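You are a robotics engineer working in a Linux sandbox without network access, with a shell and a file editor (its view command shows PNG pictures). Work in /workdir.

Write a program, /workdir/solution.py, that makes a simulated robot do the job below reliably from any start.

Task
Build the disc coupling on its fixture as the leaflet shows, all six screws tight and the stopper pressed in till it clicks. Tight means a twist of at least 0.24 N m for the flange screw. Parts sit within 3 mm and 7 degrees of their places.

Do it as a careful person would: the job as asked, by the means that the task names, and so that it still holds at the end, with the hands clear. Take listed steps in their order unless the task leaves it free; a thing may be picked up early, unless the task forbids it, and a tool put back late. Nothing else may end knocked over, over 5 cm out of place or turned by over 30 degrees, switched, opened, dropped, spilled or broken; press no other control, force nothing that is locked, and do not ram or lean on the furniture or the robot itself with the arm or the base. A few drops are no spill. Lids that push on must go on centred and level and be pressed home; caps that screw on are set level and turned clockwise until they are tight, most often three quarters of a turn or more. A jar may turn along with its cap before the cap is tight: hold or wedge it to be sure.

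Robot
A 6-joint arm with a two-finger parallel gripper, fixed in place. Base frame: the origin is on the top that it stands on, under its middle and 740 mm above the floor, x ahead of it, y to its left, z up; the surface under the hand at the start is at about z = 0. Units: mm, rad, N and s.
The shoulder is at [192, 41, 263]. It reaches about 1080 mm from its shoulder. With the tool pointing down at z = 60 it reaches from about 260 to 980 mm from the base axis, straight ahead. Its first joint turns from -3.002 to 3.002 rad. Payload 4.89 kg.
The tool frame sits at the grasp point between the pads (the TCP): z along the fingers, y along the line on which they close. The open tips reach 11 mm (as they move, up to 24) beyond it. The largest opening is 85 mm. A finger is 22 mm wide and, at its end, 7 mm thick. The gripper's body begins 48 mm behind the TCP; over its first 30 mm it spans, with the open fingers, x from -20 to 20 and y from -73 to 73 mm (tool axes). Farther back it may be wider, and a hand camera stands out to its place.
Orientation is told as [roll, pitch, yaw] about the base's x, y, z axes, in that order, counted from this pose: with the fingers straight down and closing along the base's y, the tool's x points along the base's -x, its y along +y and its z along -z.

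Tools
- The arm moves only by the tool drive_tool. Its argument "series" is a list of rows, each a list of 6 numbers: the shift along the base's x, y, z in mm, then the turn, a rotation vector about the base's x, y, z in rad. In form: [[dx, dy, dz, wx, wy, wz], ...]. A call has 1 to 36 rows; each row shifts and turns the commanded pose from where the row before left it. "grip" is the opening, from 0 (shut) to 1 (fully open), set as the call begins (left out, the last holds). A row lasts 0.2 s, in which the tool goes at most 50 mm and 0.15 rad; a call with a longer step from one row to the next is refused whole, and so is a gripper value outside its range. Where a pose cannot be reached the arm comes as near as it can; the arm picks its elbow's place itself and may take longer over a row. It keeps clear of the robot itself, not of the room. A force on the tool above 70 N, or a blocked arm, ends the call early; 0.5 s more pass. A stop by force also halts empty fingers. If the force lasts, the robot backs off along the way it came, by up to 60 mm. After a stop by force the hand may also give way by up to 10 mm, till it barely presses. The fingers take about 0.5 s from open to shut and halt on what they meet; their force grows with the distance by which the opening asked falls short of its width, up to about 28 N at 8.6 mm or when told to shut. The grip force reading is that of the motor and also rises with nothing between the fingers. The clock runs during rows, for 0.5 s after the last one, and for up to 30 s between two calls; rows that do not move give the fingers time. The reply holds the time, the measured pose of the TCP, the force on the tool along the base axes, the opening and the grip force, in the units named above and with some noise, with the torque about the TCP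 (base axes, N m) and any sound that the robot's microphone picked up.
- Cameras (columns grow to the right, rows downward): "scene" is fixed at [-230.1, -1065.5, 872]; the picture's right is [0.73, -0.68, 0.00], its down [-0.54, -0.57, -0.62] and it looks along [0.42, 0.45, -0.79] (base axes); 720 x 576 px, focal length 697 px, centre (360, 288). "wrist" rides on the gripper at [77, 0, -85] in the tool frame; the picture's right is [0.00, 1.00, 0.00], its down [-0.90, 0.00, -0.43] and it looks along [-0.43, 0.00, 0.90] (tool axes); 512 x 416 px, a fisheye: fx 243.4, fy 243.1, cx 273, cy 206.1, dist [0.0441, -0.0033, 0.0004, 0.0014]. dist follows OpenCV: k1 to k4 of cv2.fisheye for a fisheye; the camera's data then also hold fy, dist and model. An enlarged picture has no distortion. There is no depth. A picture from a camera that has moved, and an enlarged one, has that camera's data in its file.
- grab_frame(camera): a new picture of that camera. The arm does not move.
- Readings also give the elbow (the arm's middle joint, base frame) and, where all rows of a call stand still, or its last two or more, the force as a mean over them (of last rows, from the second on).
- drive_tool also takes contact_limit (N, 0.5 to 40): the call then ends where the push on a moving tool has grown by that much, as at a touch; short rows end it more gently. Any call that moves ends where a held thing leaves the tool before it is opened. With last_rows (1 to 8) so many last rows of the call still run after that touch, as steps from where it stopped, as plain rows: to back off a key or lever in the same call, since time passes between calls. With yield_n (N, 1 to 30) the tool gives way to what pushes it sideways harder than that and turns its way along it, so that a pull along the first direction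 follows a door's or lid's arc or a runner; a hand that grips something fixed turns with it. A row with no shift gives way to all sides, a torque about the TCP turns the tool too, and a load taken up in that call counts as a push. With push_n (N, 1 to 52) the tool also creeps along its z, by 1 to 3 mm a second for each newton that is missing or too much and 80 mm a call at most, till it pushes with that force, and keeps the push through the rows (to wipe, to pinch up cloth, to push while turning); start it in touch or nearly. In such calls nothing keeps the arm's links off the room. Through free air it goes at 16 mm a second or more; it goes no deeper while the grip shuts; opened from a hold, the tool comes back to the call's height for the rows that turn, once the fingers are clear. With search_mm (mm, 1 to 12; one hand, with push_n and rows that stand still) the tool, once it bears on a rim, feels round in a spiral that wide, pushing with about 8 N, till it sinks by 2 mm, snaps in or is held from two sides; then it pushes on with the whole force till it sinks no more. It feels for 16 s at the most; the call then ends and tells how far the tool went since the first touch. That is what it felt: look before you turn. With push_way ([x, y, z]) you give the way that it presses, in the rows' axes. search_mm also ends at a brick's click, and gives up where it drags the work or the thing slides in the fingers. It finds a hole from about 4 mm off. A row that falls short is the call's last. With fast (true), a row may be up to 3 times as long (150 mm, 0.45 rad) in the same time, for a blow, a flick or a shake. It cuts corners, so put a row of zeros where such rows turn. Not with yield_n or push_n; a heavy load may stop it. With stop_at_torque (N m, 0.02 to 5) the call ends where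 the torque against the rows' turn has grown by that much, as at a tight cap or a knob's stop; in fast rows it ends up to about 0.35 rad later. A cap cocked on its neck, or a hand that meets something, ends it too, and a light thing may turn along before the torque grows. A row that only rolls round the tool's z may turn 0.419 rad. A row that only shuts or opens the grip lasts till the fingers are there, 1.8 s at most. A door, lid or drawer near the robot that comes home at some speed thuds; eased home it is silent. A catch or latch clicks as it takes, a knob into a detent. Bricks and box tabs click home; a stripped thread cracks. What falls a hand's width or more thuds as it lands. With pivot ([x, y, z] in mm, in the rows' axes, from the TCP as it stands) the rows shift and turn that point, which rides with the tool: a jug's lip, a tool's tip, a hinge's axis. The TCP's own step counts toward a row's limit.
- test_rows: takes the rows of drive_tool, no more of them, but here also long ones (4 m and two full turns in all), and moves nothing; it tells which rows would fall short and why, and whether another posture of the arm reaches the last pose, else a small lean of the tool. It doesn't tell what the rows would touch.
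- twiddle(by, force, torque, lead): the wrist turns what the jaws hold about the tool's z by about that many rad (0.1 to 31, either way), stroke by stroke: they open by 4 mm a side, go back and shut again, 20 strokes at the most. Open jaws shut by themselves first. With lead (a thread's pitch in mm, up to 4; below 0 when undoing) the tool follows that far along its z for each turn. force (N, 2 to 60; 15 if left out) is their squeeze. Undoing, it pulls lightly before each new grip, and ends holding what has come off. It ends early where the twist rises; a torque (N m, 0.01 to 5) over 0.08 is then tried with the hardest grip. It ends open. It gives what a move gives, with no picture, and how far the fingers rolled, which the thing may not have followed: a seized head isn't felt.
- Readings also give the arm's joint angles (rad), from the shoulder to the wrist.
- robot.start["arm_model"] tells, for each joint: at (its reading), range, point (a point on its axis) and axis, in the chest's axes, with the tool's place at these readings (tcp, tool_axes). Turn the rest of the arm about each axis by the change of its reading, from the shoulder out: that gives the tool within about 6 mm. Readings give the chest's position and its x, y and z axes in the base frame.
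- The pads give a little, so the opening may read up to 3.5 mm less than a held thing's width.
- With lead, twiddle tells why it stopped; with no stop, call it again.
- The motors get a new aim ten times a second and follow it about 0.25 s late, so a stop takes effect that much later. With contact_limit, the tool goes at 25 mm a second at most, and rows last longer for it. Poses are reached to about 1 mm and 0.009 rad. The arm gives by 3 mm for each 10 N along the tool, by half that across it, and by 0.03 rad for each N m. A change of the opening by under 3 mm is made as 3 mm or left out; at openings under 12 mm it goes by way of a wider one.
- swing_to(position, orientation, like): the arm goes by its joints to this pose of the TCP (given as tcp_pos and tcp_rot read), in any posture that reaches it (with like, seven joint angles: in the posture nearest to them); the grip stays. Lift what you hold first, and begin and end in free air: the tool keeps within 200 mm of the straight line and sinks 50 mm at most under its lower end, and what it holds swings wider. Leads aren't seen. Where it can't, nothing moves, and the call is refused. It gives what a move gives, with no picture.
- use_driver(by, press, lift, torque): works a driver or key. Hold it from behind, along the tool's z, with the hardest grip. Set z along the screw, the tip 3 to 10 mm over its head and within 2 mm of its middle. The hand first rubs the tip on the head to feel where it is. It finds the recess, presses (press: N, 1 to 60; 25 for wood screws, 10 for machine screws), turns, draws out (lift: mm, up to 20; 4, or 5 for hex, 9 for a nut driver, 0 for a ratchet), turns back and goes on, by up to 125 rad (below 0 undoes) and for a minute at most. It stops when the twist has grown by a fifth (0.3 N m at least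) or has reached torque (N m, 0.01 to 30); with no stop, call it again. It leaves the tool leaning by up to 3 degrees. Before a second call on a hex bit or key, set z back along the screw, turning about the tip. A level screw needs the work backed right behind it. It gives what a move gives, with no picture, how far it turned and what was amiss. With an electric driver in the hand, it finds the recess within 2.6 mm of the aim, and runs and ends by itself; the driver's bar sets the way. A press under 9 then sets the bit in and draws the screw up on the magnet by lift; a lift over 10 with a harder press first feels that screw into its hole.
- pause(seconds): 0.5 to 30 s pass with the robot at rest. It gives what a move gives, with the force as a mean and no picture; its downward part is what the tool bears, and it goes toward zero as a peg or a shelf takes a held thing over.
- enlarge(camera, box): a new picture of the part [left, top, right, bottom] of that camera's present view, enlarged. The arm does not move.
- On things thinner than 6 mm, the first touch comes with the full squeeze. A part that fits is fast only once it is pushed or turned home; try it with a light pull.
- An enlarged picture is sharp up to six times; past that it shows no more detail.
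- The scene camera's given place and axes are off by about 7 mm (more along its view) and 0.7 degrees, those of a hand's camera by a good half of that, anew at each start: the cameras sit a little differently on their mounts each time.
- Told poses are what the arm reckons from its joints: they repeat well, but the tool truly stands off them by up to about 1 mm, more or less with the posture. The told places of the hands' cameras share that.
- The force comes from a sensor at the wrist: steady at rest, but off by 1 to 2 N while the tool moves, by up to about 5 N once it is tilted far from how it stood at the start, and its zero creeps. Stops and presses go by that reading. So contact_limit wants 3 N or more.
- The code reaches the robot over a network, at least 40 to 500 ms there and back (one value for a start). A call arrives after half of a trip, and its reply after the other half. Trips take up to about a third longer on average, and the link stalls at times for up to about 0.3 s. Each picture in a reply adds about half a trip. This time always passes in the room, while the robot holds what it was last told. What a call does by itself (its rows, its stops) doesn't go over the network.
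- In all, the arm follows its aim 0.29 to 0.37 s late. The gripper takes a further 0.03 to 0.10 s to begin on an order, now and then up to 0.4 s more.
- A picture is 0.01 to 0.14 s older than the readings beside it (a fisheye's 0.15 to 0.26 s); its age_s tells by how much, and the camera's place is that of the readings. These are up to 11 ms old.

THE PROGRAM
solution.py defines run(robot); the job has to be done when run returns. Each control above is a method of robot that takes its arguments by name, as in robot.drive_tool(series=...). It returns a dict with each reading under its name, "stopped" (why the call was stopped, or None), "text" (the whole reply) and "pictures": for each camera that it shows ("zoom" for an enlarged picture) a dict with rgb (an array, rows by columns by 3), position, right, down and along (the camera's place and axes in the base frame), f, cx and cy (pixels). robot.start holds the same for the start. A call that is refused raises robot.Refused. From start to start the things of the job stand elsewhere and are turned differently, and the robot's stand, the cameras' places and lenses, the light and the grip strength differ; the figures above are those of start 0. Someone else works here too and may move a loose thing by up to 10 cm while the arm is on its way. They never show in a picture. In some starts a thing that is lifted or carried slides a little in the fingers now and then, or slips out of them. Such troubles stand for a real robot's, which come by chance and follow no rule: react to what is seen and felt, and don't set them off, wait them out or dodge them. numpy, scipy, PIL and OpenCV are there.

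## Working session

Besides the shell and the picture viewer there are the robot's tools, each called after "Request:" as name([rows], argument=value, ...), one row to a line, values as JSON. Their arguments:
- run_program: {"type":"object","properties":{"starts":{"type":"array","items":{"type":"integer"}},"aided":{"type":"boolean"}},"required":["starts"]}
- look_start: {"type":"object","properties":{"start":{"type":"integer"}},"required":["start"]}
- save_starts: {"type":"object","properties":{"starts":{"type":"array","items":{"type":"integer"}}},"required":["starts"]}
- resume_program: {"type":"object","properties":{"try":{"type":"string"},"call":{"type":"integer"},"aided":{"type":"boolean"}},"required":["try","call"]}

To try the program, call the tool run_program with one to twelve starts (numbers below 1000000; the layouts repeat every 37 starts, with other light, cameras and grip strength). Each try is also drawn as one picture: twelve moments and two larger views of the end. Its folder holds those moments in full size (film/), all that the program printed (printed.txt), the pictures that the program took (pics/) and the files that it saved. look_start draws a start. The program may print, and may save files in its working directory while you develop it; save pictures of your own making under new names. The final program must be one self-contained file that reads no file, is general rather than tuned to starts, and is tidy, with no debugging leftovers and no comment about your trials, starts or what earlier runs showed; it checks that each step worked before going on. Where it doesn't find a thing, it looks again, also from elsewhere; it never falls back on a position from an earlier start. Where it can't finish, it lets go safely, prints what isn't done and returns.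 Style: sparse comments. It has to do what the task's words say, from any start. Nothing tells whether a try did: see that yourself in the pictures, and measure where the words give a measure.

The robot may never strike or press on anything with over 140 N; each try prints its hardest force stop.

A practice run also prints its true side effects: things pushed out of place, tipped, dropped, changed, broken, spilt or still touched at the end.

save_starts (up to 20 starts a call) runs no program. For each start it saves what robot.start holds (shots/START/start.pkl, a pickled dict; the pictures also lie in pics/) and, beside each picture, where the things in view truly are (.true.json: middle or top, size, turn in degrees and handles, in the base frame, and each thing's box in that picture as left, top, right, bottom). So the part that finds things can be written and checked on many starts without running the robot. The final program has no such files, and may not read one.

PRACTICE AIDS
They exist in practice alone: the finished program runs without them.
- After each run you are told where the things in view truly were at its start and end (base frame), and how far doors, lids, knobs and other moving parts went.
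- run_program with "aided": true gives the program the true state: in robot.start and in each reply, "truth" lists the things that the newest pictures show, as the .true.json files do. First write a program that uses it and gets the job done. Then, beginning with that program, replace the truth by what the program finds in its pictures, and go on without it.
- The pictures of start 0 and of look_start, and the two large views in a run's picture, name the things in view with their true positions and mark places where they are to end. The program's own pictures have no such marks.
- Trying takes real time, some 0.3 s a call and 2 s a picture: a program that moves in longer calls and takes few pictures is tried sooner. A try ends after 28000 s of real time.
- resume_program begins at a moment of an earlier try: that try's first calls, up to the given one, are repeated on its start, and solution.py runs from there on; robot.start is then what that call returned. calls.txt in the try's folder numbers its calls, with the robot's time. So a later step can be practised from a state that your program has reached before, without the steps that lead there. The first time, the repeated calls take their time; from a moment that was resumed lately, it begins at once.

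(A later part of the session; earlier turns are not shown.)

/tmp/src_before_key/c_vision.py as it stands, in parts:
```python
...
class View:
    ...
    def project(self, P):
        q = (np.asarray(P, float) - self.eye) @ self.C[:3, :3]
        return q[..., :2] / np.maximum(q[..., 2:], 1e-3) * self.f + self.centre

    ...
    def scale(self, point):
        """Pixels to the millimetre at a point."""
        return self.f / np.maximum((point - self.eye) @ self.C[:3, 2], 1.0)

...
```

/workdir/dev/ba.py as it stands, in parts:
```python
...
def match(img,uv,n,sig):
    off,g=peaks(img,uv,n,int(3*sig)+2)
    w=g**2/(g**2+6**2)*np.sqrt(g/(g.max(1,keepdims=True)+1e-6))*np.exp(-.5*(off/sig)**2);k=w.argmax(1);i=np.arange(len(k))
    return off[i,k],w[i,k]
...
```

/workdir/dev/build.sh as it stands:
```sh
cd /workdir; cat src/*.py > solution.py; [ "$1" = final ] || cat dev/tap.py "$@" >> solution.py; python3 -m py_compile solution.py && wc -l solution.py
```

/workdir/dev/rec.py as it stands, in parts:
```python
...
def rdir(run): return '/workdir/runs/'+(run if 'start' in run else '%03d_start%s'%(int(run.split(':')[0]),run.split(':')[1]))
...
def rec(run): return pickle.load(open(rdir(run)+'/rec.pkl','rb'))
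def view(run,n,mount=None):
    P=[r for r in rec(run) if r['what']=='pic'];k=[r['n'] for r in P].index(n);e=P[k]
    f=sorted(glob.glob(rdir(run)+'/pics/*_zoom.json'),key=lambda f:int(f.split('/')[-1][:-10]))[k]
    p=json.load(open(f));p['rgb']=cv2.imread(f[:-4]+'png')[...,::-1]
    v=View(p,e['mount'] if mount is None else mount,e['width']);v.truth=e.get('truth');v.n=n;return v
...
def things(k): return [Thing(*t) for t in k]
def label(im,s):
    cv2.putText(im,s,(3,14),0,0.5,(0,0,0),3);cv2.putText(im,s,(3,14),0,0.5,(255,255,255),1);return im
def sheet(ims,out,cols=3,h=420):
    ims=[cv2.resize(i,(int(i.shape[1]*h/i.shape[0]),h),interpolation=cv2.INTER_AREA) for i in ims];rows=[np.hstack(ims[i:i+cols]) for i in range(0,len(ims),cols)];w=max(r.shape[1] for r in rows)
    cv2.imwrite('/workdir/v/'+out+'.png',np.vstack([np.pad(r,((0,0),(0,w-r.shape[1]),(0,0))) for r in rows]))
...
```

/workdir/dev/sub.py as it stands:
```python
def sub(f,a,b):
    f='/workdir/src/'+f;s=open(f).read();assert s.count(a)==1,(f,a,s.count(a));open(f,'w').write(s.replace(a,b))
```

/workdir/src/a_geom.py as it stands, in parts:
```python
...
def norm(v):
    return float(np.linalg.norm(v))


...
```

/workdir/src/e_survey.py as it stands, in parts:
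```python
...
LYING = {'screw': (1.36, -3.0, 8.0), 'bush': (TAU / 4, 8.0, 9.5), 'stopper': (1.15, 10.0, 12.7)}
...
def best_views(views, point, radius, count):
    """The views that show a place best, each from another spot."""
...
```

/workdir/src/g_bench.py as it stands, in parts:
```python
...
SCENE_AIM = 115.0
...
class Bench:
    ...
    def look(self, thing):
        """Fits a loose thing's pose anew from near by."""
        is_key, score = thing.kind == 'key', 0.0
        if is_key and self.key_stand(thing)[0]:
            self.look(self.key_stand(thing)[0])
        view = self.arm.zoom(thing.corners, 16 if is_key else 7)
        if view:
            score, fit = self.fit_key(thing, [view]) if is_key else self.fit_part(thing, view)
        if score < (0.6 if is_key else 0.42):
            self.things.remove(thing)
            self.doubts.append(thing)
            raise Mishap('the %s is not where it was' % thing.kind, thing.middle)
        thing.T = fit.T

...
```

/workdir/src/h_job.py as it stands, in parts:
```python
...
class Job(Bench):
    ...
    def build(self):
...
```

```bash
cd /workdir/dev; python3 - <<'E'
from sub import sub
sub('g_bench.py',"if score < (0.6 if is_key else 0.42):","if score < {'key': 0.6, 'stopper': 0.55}.get(thing.kind, 0.42):")
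E
cd ..; bash dev/build.sh dev/stress.py
```

```text
2426 solution.py
```

Request:
run_program(starts=[74,75,77,79,84,65], aided=true)

```text
start 74: the program ran to its end; ended at 896 s after 512 calls; force stops 0; side effects: none; picture: runs/026_start74/film.png
truly, at the start (base frame, mm): thick lobed hub middle [116.0, -492.0, 16.0], turned -115.0 degrees; flex disc middle [394.0, -613.0, 6.0], turned -89.0 degrees; thin lobed hub middle [322.0, -387.0, 16.0], turned 75.0 degrees; spacer bush middle [248.0, -815.0, 8.0], turned -18.0 degrees; spacer bush middle [129.0, -809.0, 8.0], turned -124.0 degrees; spacer bush middle [245.0, -535.0, 8.0], turned -100.0 degrees; spacer bush middle [273.0, -750.0, 8.0], turned -147.0 degrees; spacer bush middle [428.0, -951.0, 8.0], turned -162.0 degrees; spacer bush middle [159.0, -764.0, 8.0], turned 65.0 degrees; flange screw middle [433.0, -712.0, 7.0], turned 110.0 degrees; flange screw middle [212.0, -816.0, 7.0], turned -21.0 degrees; flange screw middle [314.0, -615.0, 11.0], turned -62.0 degrees; flange screw middle [153.0, -682.0, 7.0], turned 123.0 degrees; flange screw middle [287.0, -951.0, 7.0], turned -26.0 degrees; flange screw middle [212.0, -745.0, 7.0], turned -116.0 degrees; bore stopper middle [90.0, -865.0, 9.0], turned -16.0 degrees
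truly, at the end (base frame, mm): thick lobed hub middle [261.0, -650.0, 36.0], turned -91.0 degrees; flex disc middle [240.0, -623.0, 39.0], turned -89.0 degrees; thin lobed hub middle [322.0, -387.0, 16.0], turned 75.0 degrees; spacer bush middle [295.0, -650.0, 39.0], turned -31.0 degrees; spacer bush middle [129.0, -809.0, 8.0], turned -124.0 degrees; spacer bush middle [243.0, -620.0, 39.0], turned -97.0 degrees; spacer bush middle [273.0, -750.0, 8.0], turned -147.0 degrees; spacer bush middle [428.0, -951.0, 8.0], turned -162.0 degrees; spacer bush middle [242.0, -680.0, 39.0], turned 66.0 degrees; flange screw middle [453.0, -718.0, 7.0], turned 8.0 degrees; flange screw middle [212.0, -816.0, 7.0], turned -21.0 degrees; flange screw middle [295.0, -650.0, 42.0], turned 177.0 degrees; flange screw middle [223.0, -598.0, 19.0], turned 104.0 degrees; flange screw middle [287.0, -951.0, 7.0], turned -26.0 degrees; flange screw middle [242.0, -680.0, 42.0], turned -66.0 degrees; bore stopper middle [90.0, -865.0, 9.0], turned -16.0 degrees
drop screw [ 74. -28.  52.]
clearing the fixture: the screw slipped from the fingers
drop disc [ 2. 42. 75.]
fitting a disc: the disc slipped from the fingers
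drop key [ 14. -38.  73.]
tightening a screw: the key slipped from the fingers
drop key [ 13. -38.  73.]
tightening a screw: the key slipped from the fingers
Not done: tightening a screw failed
Not done: 3 x bush not fitted
Not done: 1 x thin hub not fitted
Not done: 1 x stopper not fitted
Not done: 3 x screw not fitted
Not done: 6 screws not tight
calls 512, robot 896 s, real 1112 s

start 75: the program ran to its end; ended at 334 s after 380 calls; force stops 0; side effects: none; picture: runs/026_start75/film.png
truly, at the start (base frame, mm): thick lobed hub middle [258.0, -470.0, 16.0], turned -11.0 degrees; flex disc middle [391.0, -571.0, 6.0], turned 44.0 degrees; thin lobed hub middle [389.0, -426.0, 16.0], turned 60.0 degrees; spacer bush middle [171.0, -874.0, 8.0], turned 5.0 degrees; spacer bush middle [153.0, -577.0, 8.0], turned -24.0 degrees; spacer bush middle [494.0, -891.0, 8.0], turned 162.0 degrees; spacer bush middle [253.0, -925.0, 8.0], turned 150.0 degrees; spacer bush middle [200.0, -833.0, 8.0], turned 85.0 degrees; spacer bush middle [100.0, -918.0, 8.0], turned 107.0 degrees; flange screw middle [162.0, -526.0, 7.0], turned -65.0 degrees; flange screw middle [174.0, -712.0, 7.0], turned -176.0 degrees; flange screw middle [329.0, -843.0, 7.0], turned -148.0 degrees; flange screw middle [229.0, -719.0, 7.0], turned -100.0 degrees; flange screw middle [145.0, -642.0, 7.0], turned 77.0 degrees; flange screw middle [63.0, -695.0, 7.0], turned -131.0 degrees; bore stopper middle [281.0, -765.0, 9.0], turned 84.0 degrees
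truly, at the end (base frame, mm): thick lobed hub middle [327.0, -504.0, 23.0], turned 20.0 degrees; flex disc middle [391.0, -571.0, 6.0], turned 44.0 degrees; thin lobed hub middle [389.0, -426.0, 16.0], turned 60.0 degrees; spacer bush middle [171.0, -874.0, 8.0], turned 5.0 degrees; spacer bush middle [153.0, -577.0, 8.0], turned -24.0 degrees; spacer bush middle [494.0, -891.0, 8.0], turned 162.0 degrees; spacer bush middle [253.0, -925.0, 8.0], turned 150.0 degrees; spacer bush middle [200.0, -833.0, 8.0], turned 85.0 degrees; spacer bush middle [100.0, -918.0, 8.0], turned 107.0 degrees; flange screw middle [162.0, -526.0, 7.0], turned -65.0 degrees; flange screw middle [174.0, -712.0, 7.0], turned -176.0 degrees; flange screw middle [329.0, -843.0, 7.0], turned -148.0 degrees; flange screw middle [229.0, -719.0, 7.0], turned -100.0 degrees; flange screw middle [145.0, -642.0, 7.0], turned 77.0 degrees; flange screw middle [63.0, -695.0, 7.0], turned -131.0 degrees; bore stopper middle [281.0, -765.0, 9.0], turned 84.0 degrees
drop thick hub [-44. -60.  65.]
fitting a thick hub: the thick hub slipped from the fingers
fitting a thick hub: the thick hub is not where it was
fitting a thick hub: the thick hub is not where it was
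fitting a thick hub: the thick hub is not where it was
fitting a thick hub: the thick hub is not in sight
fitting a thick hub: the thick hub is not in sight
fitting a thick hub: the thick hub is not in sight
fitting a thick hub: the thick hub is not in sight
fitting a thick hub: the thick hub is not in sight
GAVE UP thick hub fitting a thick hub failed
Not done: fitting a thick hub failed
Not done: 1 x thick hub not fitted
Not done: 6 x bush not fitted
Not done: 1 x disc not fitted
Not done: 1 x thin hub not fitted
Not done: 1 x stopper not fitted
Not done: 6 x screw not fitted
Not done: 6 screws not tight
calls 380, robot 334 s, real 568 s

start 77: the program ran to its end; ended at 577 s after 368 calls; force stops 0; side effects: none; picture: runs/026_start77/film.png
truly, at the start (base frame, mm): thick lobed hub middle [339.0, -228.0, 16.0], turned 112.0 degrees; flex disc middle [637.0, -122.0, 6.0], turned -62.0 degrees; thin lobed hub middle [508.0, -72.0, 16.0], turned -47.0 degrees; spacer bush middle [843.0, -377.0, 8.0], turned -1.0 degrees; spacer bush middle [789.0, -177.0, 8.0], turned 132.0 degrees; spacer bush middle [719.0, -199.0, 8.0], turned -68.0 degrees; spacer bush middle [592.0, -396.0, 8.0], turned -99.0 degrees; spacer bush middle [718.0, -351.0, 8.0], turned -121.0 degrees; spacer bush middle [673.0, -216.0, 8.0], turned -138.0 degrees; flange screw middle [491.0, -183.0, 7.0], turned 136.0 degrees; flange screw middle [776.0, -580.0, 7.0], turned -83.0 degrees; flange screw middle [509.0, -313.0, 7.0], turned 99.0 degrees; flange screw middle [782.0, -398.0, 7.0], turned -75.0 degrees; flange screw middle [540.0, -407.0, 7.0], turned -65.0 degrees; flange screw middle [925.0, -315.0, 7.0], turned -85.0 degrees; bore stopper middle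 [480.0, -273.0, 9.0], turned 57.0 degrees
truly, at the end (base frame, mm): thick lobed hub middle [607.0, -240.0, 36.0], turned 75.0 degrees; flex disc middle [607.0, -241.0, 42.0], turned -45.0 degrees; thin lobed hub middle [508.0, -72.0, 16.0], turned -47.0 degrees; spacer bush middle [843.0, -377.0, 8.0], turned -1.0 degrees; spacer bush middle [696.0, -158.0, 10.0], turned -79.0 degrees; spacer bush middle [676.0, -218.0, 8.0], turned -137.0 degrees; flange screw middle [574.0, -231.0, 42.0], turned -162.0 degrees; flange screw middle [776.0, -580.0, 7.0], turned -83.0 degrees; flange screw middle [622.0, -348.0, 7.0], turned -137.0 degrees; flange screw middle [633.0, -216.0, 42.0], turned -26.0 degrees; flange screw middle [616.0, -274.0, 42.0], turned -109.0 degrees; flange screw middle [925.0, -315.0, 7.0], turned -85.0 degrees; bore stopper middle [480.0, -273.0, 9.0], turned 57.0 degrees; red hex key middle [836.0, -226.0, 20.0], turned -122.0 degrees; leaflet middle [855.0, -36.0, 133.0], turned -45.0 degrees; screw block middle [790.0, -278.0, 12.0], turned -45.0 degrees
drop bush [-59.  16.  62.]
fitting a bush: the bush slipped from the fingers
drop bush [-97.  37.  82.]
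fitting a bush: the bush slipped from the fingers
drop bush [ 7. 82. 82.]
fitting a bush: the bush slipped from the fingers
drop bush [-67.  -8.  82.]
fitting a bush: the bush slipped from the fingers
fitting a bush: there is no room for the fingers at the bush
drop screw [ 55. -22.  89.]
fitting a screw: the screw slipped from the fingers
drop key [-129.  114.   33.]
tightening a screw: the key slipped from the fingers
tightening a screw: the hand cannot get at the key
tightening a screw: the hand cannot get at the key
tightening a screw: the hand cannot get at the key
tightening a screw: the hand cannot get at the key
tightening a screw: the hand cannot get at the key
tightening a screw: the hand cannot get at the key
tightening a screw: the hand cannot get at the key
tightening a screw: the hand cannot get at the key
Not done: tightening a screw failed
Not done: 3 x bush not fitted
Not done: 1 x thin hub not fitted
Not done: 1 x stopper not fitted
Not done: 3 x screw not fitted
Not done: 6 screws not tight
calls 368, robot 577 s, real 774 s

start 79: the program ran to its end; ended at 552 s after 420 calls; force stops 0; side effects: none; picture: runs/026_start79/film.png
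truly, at the start (base frame, mm): thick lobed hub middle [139.0, -321.0, 16.0], turned -57.0 degrees; flex disc middle [391.0, -525.0, 6.0], turned -84.0 degrees; thin lobed hub middle [357.0, -315.0, 16.0], turned -42.0 degrees; spacer bush middle [164.0, -579.0, 8.0], turned 0.0 degrees; spacer bush middle [424.0, -816.0, 8.0], turned 171.0 degrees; spacer bush middle [104.0, -555.0, 8.0], turned -149.0 degrees; spacer bush middle [443.0, -749.0, 8.0], turned 150.0 degrees; spacer bush middle [245.0, -391.0, 8.0], turned -122.0 degrees; spacer bush middle [171.0, -840.0, 8.0], turned -142.0 degrees; flange screw middle [230.0, -439.0, 7.0], turned 79.0 degrees; flange screw middle [49.0, -667.0, 7.0], turned 143.0 degrees; flange screw middle [238.0, -824.0, 7.0], turned -166.0 degrees; flange screw middle [397.0, -431.0, 7.0], turned -129.0 degrees; flange screw middle [424.0, -685.0, 7.0], turned -178.0 degrees; flange screw middle [178.0, -655.0, 7.0], turned 96.0 degrees; bore stopper middle [199.0, -729.0, 9.0], turned -12.0 degrees
truly, at the end (base frame, mm): thick lobed hub middle [261.0, -550.0, 36.0], turned -90.0 degrees; flex disc middle [261.0, -550.0, 42.0], turned -90.0 degrees; thin lobed hub middle [357.0, -315.0, 16.0], turned -42.0 degrees; spacer bush middle [244.0, -580.0, 39.0], turned -15.0 degrees; spacer bush middle [245.0, -391.0, 8.0], turned -122.0 degrees; spacer bush middle [171.0, -840.0, 8.0], turned -142.0 degrees; flange screw middle [243.0, -580.0, 42.0], turned 79.0 degrees; flange screw middle [238.0, -824.0, 7.0], turned -166.0 degrees; flange screw middle [296.0, -550.0, 42.0], turned 163.0 degrees; bore stopper middle [199.0, -729.0, 9.0], turned -12.0 degrees; red hex key middle [-3.0, -572.0, 8.0], turned -125.0 degrees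; key block middle [320.0, -890.0, 21.0], turned -116.0 degrees
drop thick hub [  87. -155.   51.]
fitting a thick hub: the thick hub slipped from the fingers
fitting a thick hub: the thick hub is not where it was
drop screw [36. 17. 90.]
fitting a screw: the screw slipped from the fingers
drop screw [198. 113.  91.]
fitting a screw: the screw slipped from the fingers
drop screw [226. 257.  93.]
fitting a screw: the screw slipped from the fingers
drop key [-65. 269.  59.]
tightening a screw: the key slipped from the fingers
drop key [-70. 108.  65.]
tightening a screw: the key slipped from the fingers
tightening a screw: the hand cannot get at the key
tightening a screw: the hand cannot get at the key
tightening a screw: there is no room for the fingers at the key
tightening a screw: the hand cannot get at the key
tightening a screw: the key slipped from the fingers
tightening a screw: the key slipped from the fingers
Not done: tightening a screw failed
Not done: 3 x bush not fitted
Not done: 1 x thin hub not fitted
Not done: 1 x stopper not fitted
Not done: 3 x screw not fitted
Not done: 6 screws not tight
calls 420, robot 552 s, real 742 s

start 84: the program ran to its end; ended at 320 s after 314 calls; force stops 0; side effects: none; picture: runs/026_start84/film.png
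truly, at the start (base frame, mm): thick lobed hub middle [443.0, -196.0, 16.0], turned 97.0 degrees; flex disc middle [693.0, -110.0, 6.0], turned -50.0 degrees; thin lobed hub middle [456.0, -11.0, 16.0], turned 140.0 degrees; spacer bush middle [762.0, -377.0, 8.0], turned -73.0 degrees; spacer bush middle [703.0, -304.0, 8.0], turned 66.0 degrees; spacer bush middle [512.0, -458.0, 8.0], turned -79.0 degrees; spacer bush middle [622.0, -335.0, 8.0], turned 21.0 degrees; spacer bush middle [629.0, -541.0, 8.0], turned 107.0 degrees; spacer bush middle [703.0, -458.0, 8.0], turned -164.0 degrees; flange screw middle [769.0, -472.0, 7.0], turned -172.0 degrees; flange screw middle [597.0, -390.0, 7.0], turned 24.0 degrees; flange screw middle [707.0, -261.0, 7.0], turned -50.0 degrees; flange screw middle [551.0, -40.0, 7.0], turned 101.0 degrees; flange screw middle [918.0, -335.0, 7.0], turned 0.0 degrees; flange screw middle [876.0, -244.0, 7.0], turned 37.0 degrees; bore stopper middle [513.0, -319.0, 9.0], turned -54.0 degrees
truly, at the end (base frame, mm): thick lobed hub middle [556.0, -198.0, 27.0], turned 79.0 degrees; flex disc middle [693.0, -110.0, 6.0], turned -50.0 degrees; thin lobed hub middle [456.0, -11.0, 16.0], turned 140.0 degrees; spacer bush middle [762.0, -377.0, 8.0], turned -73.0 degrees; spacer bush middle [703.0, -304.0, 8.0], turned 66.0 degrees; spacer bush middle [512.0, -458.0, 8.0], turned -79.0 degrees; spacer bush middle [622.0, -335.0, 8.0], turned 21.0 degrees; spacer bush middle [629.0, -541.0, 8.0], turned 107.0 degrees; spacer bush middle [703.0, -458.0, 8.0], turned -164.0 degrees; flange screw middle [769.0, -472.0, 7.0], turned -172.0 degrees; flange screw middle [597.0, -390.0, 7.0], turned 24.0 degrees; flange screw middle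 [707.0, -261.0, 7.0], turned -50.0 degrees; flange screw middle [551.0, -40.0, 7.0], turned 101.0 degrees; flange screw middle [918.0, -335.0, 7.0], turned 0.0 degrees; flange screw middle [876.0, -244.0, 7.0], turned 37.0 degrees; bore stopper middle [513.0, -319.0, 9.0], turned -54.0 degrees
drop thick hub [  9. -61.  58.]
fitting a thick hub: the thick hub slipped from the fingers
fitting a thick hub: the thick hub is not where it was
fitting a thick hub: the thick hub is not where it was
fitting a thick hub: the thick hub is not where it was
fitting a thick hub: the thick hub is not where it was
fitting a thick hub: the thick hub is not in sight
fitting a thick hub: the thick hub is not where it was
fitting a thick hub: the thick hub is not in sight
fitting a thick hub: the thick hub is not in sight
GAVE UP thick hub fitting a thick hub failed
Not done: fitting a thick hub failed
Not done: 1 x thick hub not fitted
Not done: 6 x bush not fitted
Not done: 1 x disc not fitted
Not done: 1 x thin hub not fitted
Not done: 1 x stopper not fitted
Not done: 6 x screw not fitted
Not done: 6 screws not tight
calls 314, robot 319 s, real 491 s

start 65: the program ran to its end; ended at 556 s after 366 calls; force stops 0; side effects: none; picture: runs/026_start65/film.png
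truly, at the start (base frame, mm): thick lobed hub middle [402.0, -235.0, 16.0], turned -135.0 degrees; flex disc middle [644.0, -157.0, 6.0], turned -49.0 degrees; thin lobed hub middle [485.0, -128.0, 16.0], turned -98.0 degrees; spacer bush middle [693.0, -244.0, 8.0], turned -40.0 degrees; spacer bush middle [720.0, -282.0, 8.0], turned 79.0 degrees; spacer bush middle [730.0, -411.0, 8.0], turned -32.0 degrees; spacer bush middle [546.0, -543.0, 8.0], turned -156.0 degrees; spacer bush middle [820.0, -539.0, 8.0], turned 141.0 degrees; spacer bush middle [827.0, -484.0, 8.0], turned -50.0 degrees; flange screw middle [686.0, -433.0, 7.0], turned -166.0 degrees; flange screw middle [477.0, -328.0, 7.0], turned -148.0 degrees; flange screw middle [768.0, -445.0, 7.0], turned -121.0 degrees; flange screw middle [632.0, -462.0, 7.0], turned -157.0 degrees; flange screw middle [574.0, -577.0, 7.0], turned -98.0 degrees; flange screw middle [739.0, -332.0, 24.0], turned -48.0 degrees; bore stopper middle [885.0, -321.0, 9.0], turned 76.0 degrees
truly, at the end (base frame, mm): thick lobed hub middle [689.0, -297.0, 33.0], turned -154.0 degrees; flex disc middle [644.0, -157.0, 6.0], turned -49.0 degrees; thin lobed hub middle [485.0, -128.0, 16.0], turned -98.0 degrees; spacer bush middle [696.0, -232.0, 8.0], turned -38.0 degrees; spacer bush middle [730.0, -411.0, 8.0], turned -32.0 degrees; spacer bush middle [546.0, -543.0, 8.0], turned -156.0 degrees; spacer bush middle [820.0, -539.0, 8.0], turned 141.0 degrees; spacer bush middle [827.0, -484.0, 8.0], turned -50.0 degrees; flange screw middle [686.0, -433.0, 7.0], turned -166.0 degrees; flange screw middle [477.0, -328.0, 7.0], turned -148.0 degrees; flange screw middle [768.0, -445.0, 7.0], turned -121.0 degrees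; flange screw middle [632.0, -462.0, 7.0], turned -157.0 degrees; flange screw middle [574.0, -577.0, 7.0], turned -98.0 degrees; flange screw middle [739.0, -332.0, 24.0], turned -48.0 degrees; bore stopper middle [885.0, -321.0, 9.0], turned 76.0 degrees; rusty piston middle [403.0, 21.0, 63.0], turned -45.0 degrees
drop thick hub [-50.  49.  68.]
fitting a thick hub: the thick hub slipped from the fingers
fitting a thick hub: the thick hub is not where it was
fitting a thick hub: the thick hub is not where it was
fitting a thick hub: the hand cannot get at the thick hub
fitting a thick hub: the thick hub is not where it was
fitting a thick hub: the thick hub is not in sight
fitting a thick hub: the thick hub is not in sight
fitting a thick hub: the thick hub is not in sight
fitting a thick hub: the thick hub is not in sight
GAVE UP thick hub fitting a thick hub failed
Not done: fitting a thick hub failed
Not done: 1 x thick hub not fitted
Not done: 6 x bush not fitted
Not done: 1 x disc not fitted
Not done: 1 x thin hub not fitted
Not done: 1 x stopper not fitted
Not done: 6 x screw not fitted
Not done: 6 screws not tight
calls 366, robot 556 s, real 733 s
```

```bash
cd /workdir/dev; cat > dv.py <<'E'
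"""pictures after each drop, cropped round where the part truly is"""
from st import *
import re
TN={v:k for k,v in NAMES.items()};TN['key']='red hex key'
def drops(run):
    out=[];n=0
    for l in open(rdir(run)+'/log.txt'):
        m=re.match(r'#(\d+)',l)
        if m: n=int(m[1])
        if l.startswith('  DROP'): out.append((n,l[7:].split(' at ')[0],np.array(l.split('[')[1].split(']')[0].split(),float)))
    return out
def after(run,n,k=6): return [view(run,r['n']) for r in rec(run) if r['what']=='pic' and r['n']>n and 'scan' in r['who']] [:k] if 0 else [view(run,m) for m in [r['n'] for r in rec(run) if r['what']=='pic' and r['n']>n and 'scan' in r['who']][:k]]
def landed(run,n,kind,p,V):
    S=[r for r in rec(run) if r['what']=='state' and r['n']<=n][-1];th=things(S['things'])
    c=[t for v in V for t in v.truth or [] if t['name']==TN[kind]]
    if kind in('bush','screw'):
        S2=[r for r in rec(run) if r['what']=='state' and r['n']>n][0]
        c=[t for t in c if all(norm(o.middle-t['centre'])>6 for o in things(S2['things']) if o.kind==kind)]
    return min(c,key=lambda t:norm(np.array(t['centre'])-p)) if c else None
if __name__=='__main__':
    ims=[]
    for run in sys.argv[1:]:
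        for n,kind,p in drops(run):
            V=after(run,n);t=landed(run,n,kind,p,V);c=np.array(t['centre'],float) if t else p*[1,1,0]
            v=(best_views(V,c,60,1) or V[1:2])[0];u=v.project(c);r=int((75 if kind not in LYING else 45)*v.scale(c))
            im=cv2.getRectSubPix(np.ascontiguousarray(v.rgb[...,::-1]),(2*r,2*r),tuple(map(float,u)));im=cv2.resize(im,(260,260),interpolation=cv2.INTER_CUBIC)
            ims.append(label(np.clip(im*1.25,0,255).astype(np.uint8),'%s #%d %s %s'%(run,n,kind[:5],t and t.get('tilt'))))
            print(run,n,kind,t and {k:t[k] for k in t if k not in('name','box')})
    sheet(ims,'o',5,260)
E
python3 dv.py 26:74 26:75 26:77 26:79 26:84 26:65
```

```text
26:74 70 screw {'centre': [125.0, -555.0, 7.0], 'size': [18.0, 18.0, 35.0], 'yaw': -176.0, 'tilt': 78, 'foot_top_z': [-7.0, 21.0]}
26:74 155 disc {'centre': [246.0, -746.0, 13.0], 'size': [83.0, 92.0, 12.0], 'yaw': -129.0, 'tilt': 10, 'foot_top_z': [-1.0, 28.0]}
26:74 396 key None
26:74 462 key None
26:75 70 thick hub {'centre': [327.0, -504.0, 23.0], 'size': [92.0, 91.0, 32.0], 'yaw': 20.0, 'tilt': 9, 'foot_top_z': [-3.0, 49.0]}
26:77 87 bush {'centre': [673.0, -172.0, 8.0], 'size': [19.0, 19.0, 16.0], 'yaw': -85.0, 'tilt': 0, 'foot_top_z': [0.0, 16.0]}
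26:77 121 bush {'centre': [698.0, -202.0, 8.0], 'size': [19.0, 19.0, 16.0], 'yaw': 125.0, 'tilt': 0, 'foot_top_z': [0.0, 16.0]}
26:77 138 bush {'centre': [661.0, -303.0, 8.0], 'size': [19.0, 19.0, 16.0], 'yaw': -123.0, 'tilt': 0, 'foot_top_z': [0.0, 16.0]}
26:77 155 bush {'centre': [696.0, -158.0, 10.0], 'size': [19.0, 19.0, 16.0], 'yaw': -79.0, 'tilt': 90, 'foot_top_z': [-1.0, 20.0]}
26:77 226 screw {'centre': [622.0, -348.0, 7.0], 'size': [18.0, 18.0, 35.0], 'yaw': -137.0, 'tilt': 78, 'foot_top_z': [-7.0, 21.0]}
26:77 302 key None
26:79 70 thick hub {'centre': [176.0, -387.0, 16.0], 'size': [92.0, 91.0, 32.0], 'yaw': -69.0, 'tilt': 0, 'foot_top_z': [0.0, 32.0]}
26:79 189 screw {'centre': [201.0, -566.0, 12.0], 'size': [18.0, 18.0, 35.0], 'yaw': 23.0, 'tilt': 109, 'foot_top_z': [-2.0, 27.0]}
26:79 206 screw {'centre': [6.0, -832.0, 7.0], 'size': [18.0, 18.0, 35.0], 'yaw': -94.0, 'tilt': 78, 'foot_top_z': [-7.0, 21.0]}
26:79 223 screw {'centre': [147.0, -809.0, 7.0], 'size': [18.0, 18.0, 35.0], 'yaw': -59.0, 'tilt': 78, 'foot_top_z': [-9.0, 23.0]}
26:79 298 key None
26:79 343 key None
26:84 70 thick hub {'centre': [556.0, -198.0, 27.0], 'size': [92.0, 91.0, 32.0], 'yaw': 79.0, 'tilt': 15, 'foot_top_z': [-4.0, 59.0]}
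26:65 70 thick hub {'centre': [689.0, -297.0, 33.0], 'size': [92.0, 91.0, 32.0], 'yaw': -154.0, 'tilt': 11, 'foot_top_z': [6.0, 59.0]}
```

View /workdir/v/o.png

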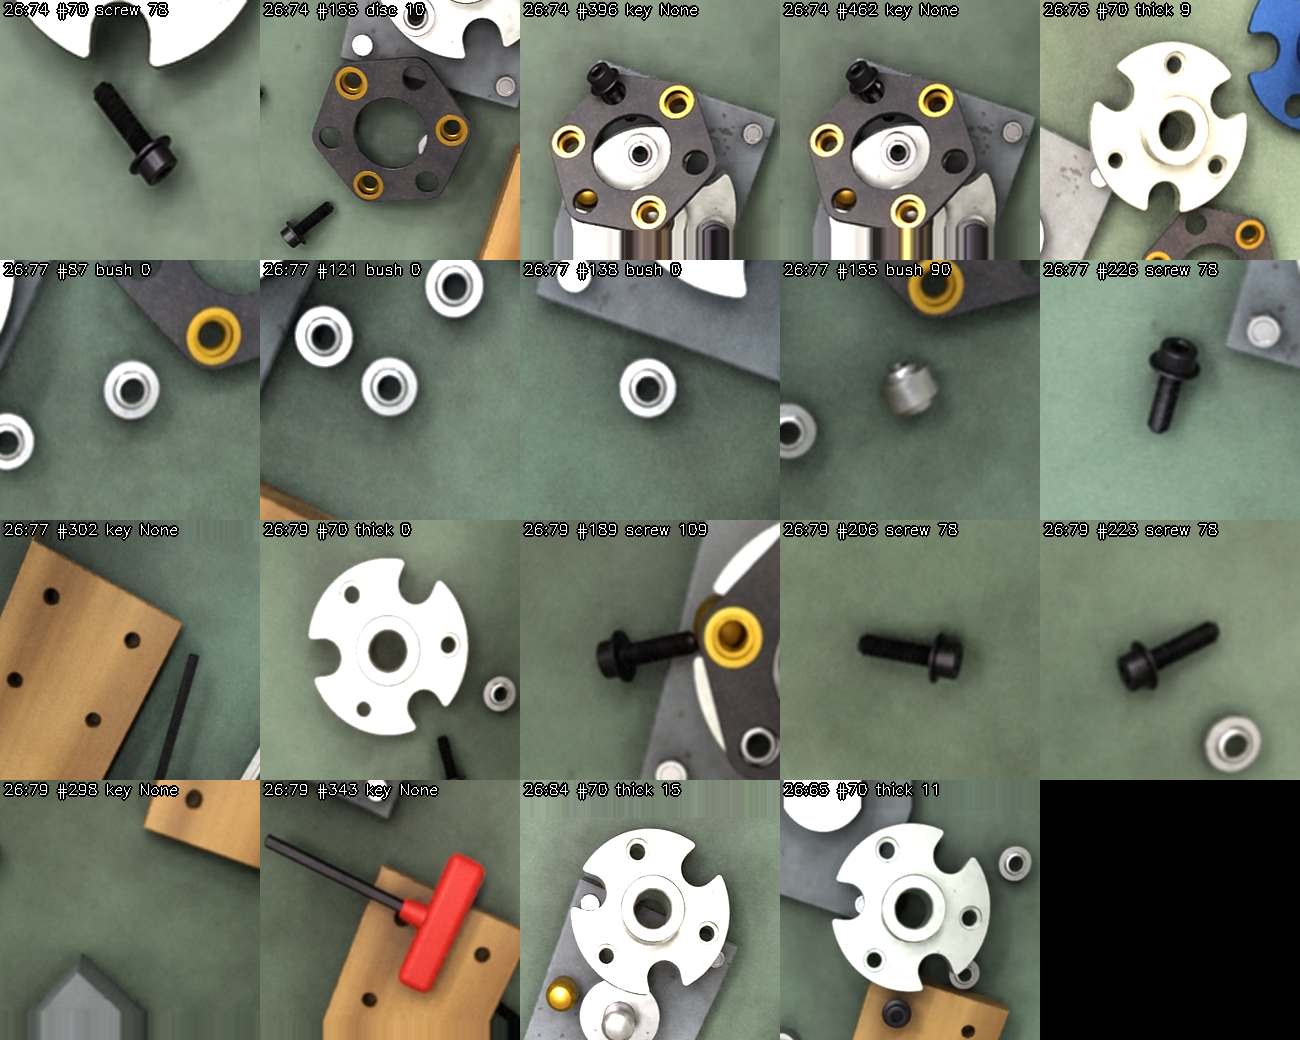

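```bash
cd /workdir/dev; cat lg.py; python3 lg.py 26:74 155 260 -v 'pic cpu' | cut -c1-170 | head -110
```

```text
"""lg.py RUN [from to] [-g regex] [-v regex]: compact log"""
import sys,re,glob
a=sys.argv[1:];g=v=None
if '-g' in a: i=a.index('-g');g=a[i+1];del a[i:i+2]
if '-v' in a: i=a.index('-v');v=a[i+1];del a[i:i+2]
run=a[0] if 'start' in a[0] else '%03d_start%s'%(int(a[0].split(':')[0]),a[0].split(':')[1])
lo,hi=(int(a[1]),int(a[2])) if len(a)>1 else (0,99999);n=0
def num(m):
    return '['+' '.join(('%g'%float(x)) if float(x) else '0' for x in m.group(1).replace(',',' ').split())+']'
for l in open('/workdir/runs/%s/log.txt'%run):
    l=l.rstrip();m=re.match(r'#(\d+)',l)
    if m: n=int(m.group(1))
    if not lo<=n<=hi or re.search(r' pic cpu',l) or g and not re.search(g,l) or v and re.search(v,l): continue
    if m:
        l=re.sub(r' (\w+>)*(\w+) \[series=',r' \2[',l);l=re.sub(r' g\d+ cpu\S+ dt\S+','',l)
        l=re.sub(r'F\[([^\]]*)\]',lambda m:'F['+' '.join('%.0f'%float(x) for x in m.group(1).split(',')[:2])+' %.1f]'%float(m.group(1).split(',')[2]),l)
        l=re.sub(r'T\[[^,]*,[^,]*, ([^\]]*)\]',r'Tz\1',l)
        l=l.replace('contact_limit','cl').replace('stop_at_torque','sat').replace('stopped in row','STOP').replace(': the force on the tool changed by as much as was asked','')
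        l=re.sub(r'; the tool went on.*|; the .*| \| tool went.*','',l)
    else: l='%d%s'%(n,re.sub(r'^ +',' ',l)) if g else l.strip()
    l=re.sub(r'\[([-0-9., e]+)\]',num,l).replace(' z[0 0 1]','').replace(' score','').replace('refine','').replace('fitted','').replace(' moved','')
    print(l[:210])
#155 t258 arm_run[6] [258.2 -692.1 90.2] j6 0.62 F[0 0 -0.7] Tz0.01 w82.3
DROP disc at [258.3 -691.7 74.6] y60.0 z[-0.001 -0.001 1] local [2 42 75]
#156 t260 arm_run[4 grip=1.00] [258.5 -691.9 90] j6 0.62 F[0 0 -0.2] Tz0.01 w85.0
#157 t263 arm_run[4 grip=0.00] [258.5 -691.9 90] j6 0.62 F[0 0 -0.1] Tz0.0 w0.0
< insert !! the disc slipped from the fingers
> look_about [258.5 -691.9 90]
#158 t266 arm_run[8 grip=1.00] [266.1 -717.6 355.1] j6 -0.17 F[0 1 0.2] Tz0.0 w85.0
(take_stock) rack 0.95 [0.42 -0.31 0.02] [-0.001 -0.001 0]
(take_stock) holder 0.81 [0.28 0.08 0.01] [0 0 0]
(take_stock) thin hub 0.95 [0.27 0.15 0.01] [-0.002 0 0.001] err[1.7 0.6 0.3] tilt0
(take_stock) stopper 0.96 [0.19 -0.14 -0.01] [-0.001 0.001 0] err[0 0.5 -0.1] tilt0
(take_stock) screw 0.97 [0.07 -0.2 -0.01] [0 0 -0.003] err[0.3 -0.5 -0.4] tilt78
(take_stock) screw 0.94 [0.3 -0.44 -0.01] [0 0 0.003] err[0.2 -0.3 -0.5] tilt78
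(take_stock) screw 0.18 [-1.07 -1.26 0.01] [0 0 -0.005] err[56.8 10.1 -0.5] tilt78
(take_stock) screw 0.86 [0.38 -0.24 -0.01] [0 0 -0.001] err[1.2 0.1 -0.5] tilt78
(take_stock) screw 0.81 [0.22 -0.21 -0.01] [0 0 -0.003] err[0.4 0.1 -0.4] tilt78
(take_stock) bush 0.74 [0.21 -0.16 -0.01] [0 0 0] err[0 0.5 0] tilt0
(take_stock) bush 0.24 [1.22 -2.31 0.01] [0 0 0] err[1.4 -1.7 -0.1] tilt0
(take_stock) screw 0.97 [0.3 -0.13 -0.02] [-0.001 -0.002 -0.001] err[1.2 -0.3 -0.4] tilt78
found disc 0.79 [246.4 -748.4 0] y21.9 err[0.4 -2.4 -7] tilt10
found screw 0.93 [148.5 -762.6 8.6] y-140.9 z[-0.759 -0.617 0.209] err[0.8 -0.6 -0.4] tilt78
#165 t275 arm_run[5 grip=1.00] [277.1 -587.6 355] j6 -0.21 F[0 0 -0.6] Tz0.01 w85.0
(take_stock) rack 0.95 [0.31 -0.33 0.08] [0.001 -0.002 0.003]
(take_stock) holder 0.81 [0.28 0.08 0.01] [0 0 0]
(take_stock) thin hub 0.96 [0.1 0.01 0.1] [-0.002 0 0.001] err[1.5 0.4 0.4] tilt0
(take_stock) stopper 0.97 [-0.08 -0.17 0] [-0.001 0 0] err[-0.3 0.5 -0.1] tilt0
(take_stock) screw 0.98 [-0.07 -0.21 -0.03] [-0.001 0.001 -0.001] err[0.2 -0.5 -0.4] tilt78
(take_stock) screw 0.93 [0.08 -0.5 0] [0 0 0.003] err[0 -0.4 -0.5] tilt78
(take_stock) screw 0.86 [0.38 -0.24 -0.01] [0 0 -0.001] err[1.2 0.1 -0.5] tilt78
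(take_stock) screw 0.91 [0.14 -0.44 0.02] [0 0 -0.002] err[0.3 -0.2 -0.4] tilt78
(take_stock) bush 0.76 [-0.12 -0.26 0] [0.001 0 0] err[-0.3 0.4 0] tilt0
(take_stock) screw 0.96 [0.2 -0.25 0.04] [-0.001 -0.001 -0.002] err[1.1 -0.5 -0.4] tilt78
(take_stock) disc 0.73 [-0.07 -0.24 0.02] [0.002 -0.004 -0.01] err[0.4 -2.6 -7] tilt10
(take_stock) screw 0.96 [-0.19 0.03 -0.02] [-0.001 0.001 0.001] err[0.6 -0.6 -0.4] tilt78
#172 t285 arm_run[5 grip=1.00] [145 -572.1 355.1] j6 -0.23 F[0 0 -0.3] Tz0.01 w85.0
#179 t292 arm_run[9 grip=1.00] [250.6 -842.7 372.2] j6 -0.16 F[1 -1 -0.4] Tz-0.03 w85.0
#186 t299 arm_run[9 grip=1.00] [377.4 -585.3 354.9] j6 -0.20 F[0 0 -0.4] Tz0.01 w85.0
(take_stock) rack 0.96 [0.25 0.04 0.16] [-0.002 -0.001 -0.001]
(take_stock) key 0.93 [-0.02 0.15 0] [0 0.001 0]
(take_stock) holder 0.84 [0.15 0.11 0.01] [0 0 0]
(take_stock) thin hub 0.96 [0.12 0.1 0.07] [-0.004 0.002 0.001] err[1.5 0.5 0.4] tilt0
(take_stock) stopper 0.97 [0.02 0.14 0.02] [-0.001 0 0] err[-0.2 0.8 -0.1] tilt0
(take_stock) screw 0.97 [0.04 -0.26 -0.03] [-0.001 0.001 -0.001] err[0.3 -0.6 -0.4] tilt78
(take_stock) screw 0.96 [0.19 -0.11 0.03] [0 0 0.004] err[0.1 0 -0.4] tilt78
(take_stock) screw 0.89 [0.18 -0.02 0.01] [0 0.001 0.003] err[1 0.3 -0.5] tilt78
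(take_stock) screw 0.97 [0.11 -0.38 -0.02] [0 0 0.002] err[0.2 -0.1 -0.5] tilt78
(take_stock) bush 0.77 [0.09 0.17 0.01] [0 0 0] err[-0.2 0.8 0] tilt0
(take_stock) bush 0.76 [-0.3 0.39 -0.01] [0 0 0] err[-0.3 0.8 -0.1] tilt0
(take_stock) screw 0.98 [0.17 -0.12 -0.03] [-0.002 -0.003 -0.003] err[1.1 -0.3 -0.5] tilt78
(take_stock) disc 0.78 [0.59 1.97 0.15] [-0.001 -0.003 -0.013] err[1 -0.4 -6.9] tilt10
(take_stock) screw 0.92 [-0.13 0.3 0.05] [0 0.001 0.004] err[0.6 -0.3 -0.4] tilt78
found bush 0.39 [311.3 -978.1 9.5] y28.1 z[0.898 0.44 0] err[-109.5 -23.6 1.5] tilt0
< look_about None
> fetch disc [3]
> take <disc [246.4 -748.4 0] y21.9> <grip lean0 w83/85 c0>
#193 t311 arm_run[11 grip=1.00] [245.8 -748.7 53.6] j6 0.21 F[0 -1 -0.4] Tz0.0 w85.0
(fit_part) disc 0.49 [-1.55 -3.02 -0.02] [0 0 -0.048] err[-1.1 -5.4 -7] tilt10
#195 t314 arm_run[3] [244.7 -751.2 27.8] j6 0.26 F[0 0 -0.3] Tz0.01 w85.0
#196 t316 arm_run[4 cl=5] [244.6 -751.3 16.2] j6 0.26 F[0 0 -0.1] Tz0.01 w85.0
#197 t318 arm_run[3 grip=0.00] [244.7 -751.4 16.5] j6 0.25 F[0 0 0] Tz0.01 w83.1
#198 t320 arm_run[5] [244.7 -751.6 61.8] j6 0.25 F[0 0 -1.2] Tz-0.01 w83.1
< take None hold [0 0 16.5] y60.2 z[0.002 0.002 -1]
< fetch True
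> check_hold
(check_hold) disc 0.47 [-0.02 -0.1 0.03] [0.042 -0.011 -0.006] err[-1.3 -5.8 -7.5] tilt10
(check_hold) disc 0.53 [-0.09 0.67 -0.48] [-0.016 -0.001 0.004] err[-0.9 -4.7 -6] tilt10
(check_hold) disc 0.57 [-0.01 0.23 -0.12] [-0.03 -0.001 -0.002] err[-1 -4.9 -5.7] tilt10
(check_hold) disc 0.52 [0.03 0.71 -0.57] [0.025 -0.006 0.001] err[-1.2 -4.8 -6.2] tilt10
< check_hold True hold [-0.1 0 16.5] y60.5 z[-0.041 -0.001 -0.999]
> insert <thick hub [260.6 -650.5 20] y59.6 z[0 -0.001 1]> [260.6 -650.5 35.5] y59.6 z[0 -0.001 1] 10.00 1.60
#200 t324 arm_run[8] [295.4 -711.1 83.7] j6 -0.39 F[0 0 -1.1] Tz-0.01 w83.1
> check_hold
(check_hold) disc 0.54 [-0.04 -0.38 0.23] [0.032 0.013 0.003] err[3.7 -6.1 -6.7] tilt8
(check_hold) disc 0.52 [-0.27 0.55 -0.51] [0.006 -0.002 0.001] err[3.8 -4.6 -5.5] tilt8
(check_hold) disc 0.54 [-0.4 0.4 -0.41] [-0.015 -0.016 -0.002] err[3.2 -4.8 -5.4] tilt8
(check_hold) disc 0.52 [-0.1 -0.37 0.2] [0.032 0.012 0.004] err[3.8 -5.9 -6.8] tilt8
< check_hold True hold [-0.4 -0.2 16.3] y60.4 z[-0.075 -0.006 -0.997]
(refit) thick hub 0.95 [0.34 0.27 0.16] [0 0 0.002] err[-0.1 -0.2 0.2] tilt0
#203 t327 arm_run[3] [260.3 -648.6 84.5] j6 -0.43 F[0 -1 -1.2] Tz-0.01 w83.1
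> lower [260.9 -650.2 35.7] y59.7 10.00
#204 t329 arm_run[3] [260.4 -649 66.3] j6 -0.43 F[0 0 -1] Tz0.0 w83.1
#205 t332 arm_run[9 cl=6] [260.4 -648.9 53.1] j6 -0.43 F[2 0 4.1] Tz0.02 w82.7
< lower 1.19
< insert True
#206 t334 arm_run[3 grip=1.00] [260.4 -648.8 53.2] j6 -0.43 F[0 0 -0.6] Tz0.0 w85.0
#207 t336 arm_run[4] [260.3 -648.7 92.4] j6 -0.43 F[0 0 -1] Tz-0.01 w85.0
> confirm <disc [260.9 -650.6 36.9] y59.6 z[0.002 0.006 1]> <thick hub [260.6 -650.5 20] y59.6 z[0 -0.001 1]> [260.6 -650.5 35.5] y59.6 z[0 -0.001 1]
(refit) thick hub 0.70 [0.41 -0.35 0] [0 0 -0.004] err[0 -0.9 0] tilt0
(refit) disc 0.45 [-0.87 -1.38 0.32] [-0.06 0.004 -0.029] err[2.1 -6.9 -6.1] tilt6
#210 t339 arm_run[4 grip=0.71] [269.7 -678.7 126.1] j6 -0.19 F[0 0 -0.3] Tz-0.01 w60.5
(refit) thick hub 0.53 [0.31 0.72 0] [0 0 0.001] err[0.3 -0.1 0] tilt0
(refit) disc 0.44 [0.09 0.78 0.84] [-0.022 0.019 -0.004] err[3.5 -4.2 -5.6] tilt6
(refit) disc 0.43 [0.47 0.26 0] [0 0 -0.007] err[3.8 -4.9 -6.5] tilt6
< confirm True
< persist <disc [261.8 -649.9 35.5] y59.0 z[0 -0.001 1]>
> persist  fitting a screw 9
> fetch screw [72]
> take <screw [147.2 -689.6 8.6] y-129.8 z[-0.627 -0.751 0.209]> <grip lean52 w18/32 c14>
#214 t346 arm_run[12 grip=0.38] [137.8 -700.2 62.9] j6 0.31 F[-2 -2 2.6] Tz0.06 w32.4
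(fit_part) screw 0.83 [-0.21 0.06 -0.02] [0 0 0.002] err[0 -0.2 -0.4] tilt78
#216 t349 arm_run[3] [137.5 -700.3 47.5] j6 0.31 F[-2 -2 2.2] Tz-0.01 w32.4
#217 t351 arm_run[6 cl=5] [137.8 -700.3 25.1] j6 0.31 F[-2 -2 2.1] Tz0.02 w32.4
#218 t353 arm_run[3 grip=0.00] [137.8 -700.3 25.1] j6 0.31 F[-2 -2 2.2] Tz0.01 w17.6
#219 t355 arm_run[5] [137.6 -700.1 70.4] j6 0.31 F[-2 -2 1.8] Tz-0.02 w17.6
< take None hold [-4.1 0 21.3] y-179.8 z[-0.442 0.002 -0.897]
< fetch True
> check_hold
(check_hold) screw 0.66 [-0.1 -0.15 -0.07] [0.004 -0.003 0.001] err[0.1 -0.1 0.1] tilt78
< check_hold True hold [-4.3 0 21.2] y-179.8 z[-0.447 0.003 -0.895]
> insert <disc [261.8 -649.9 35.5] y59.0 z[0 -0.001 1]> [244.8 -619.3 59.6] y-61.0 z[0 -0.001 1] 16.00 2.50
```

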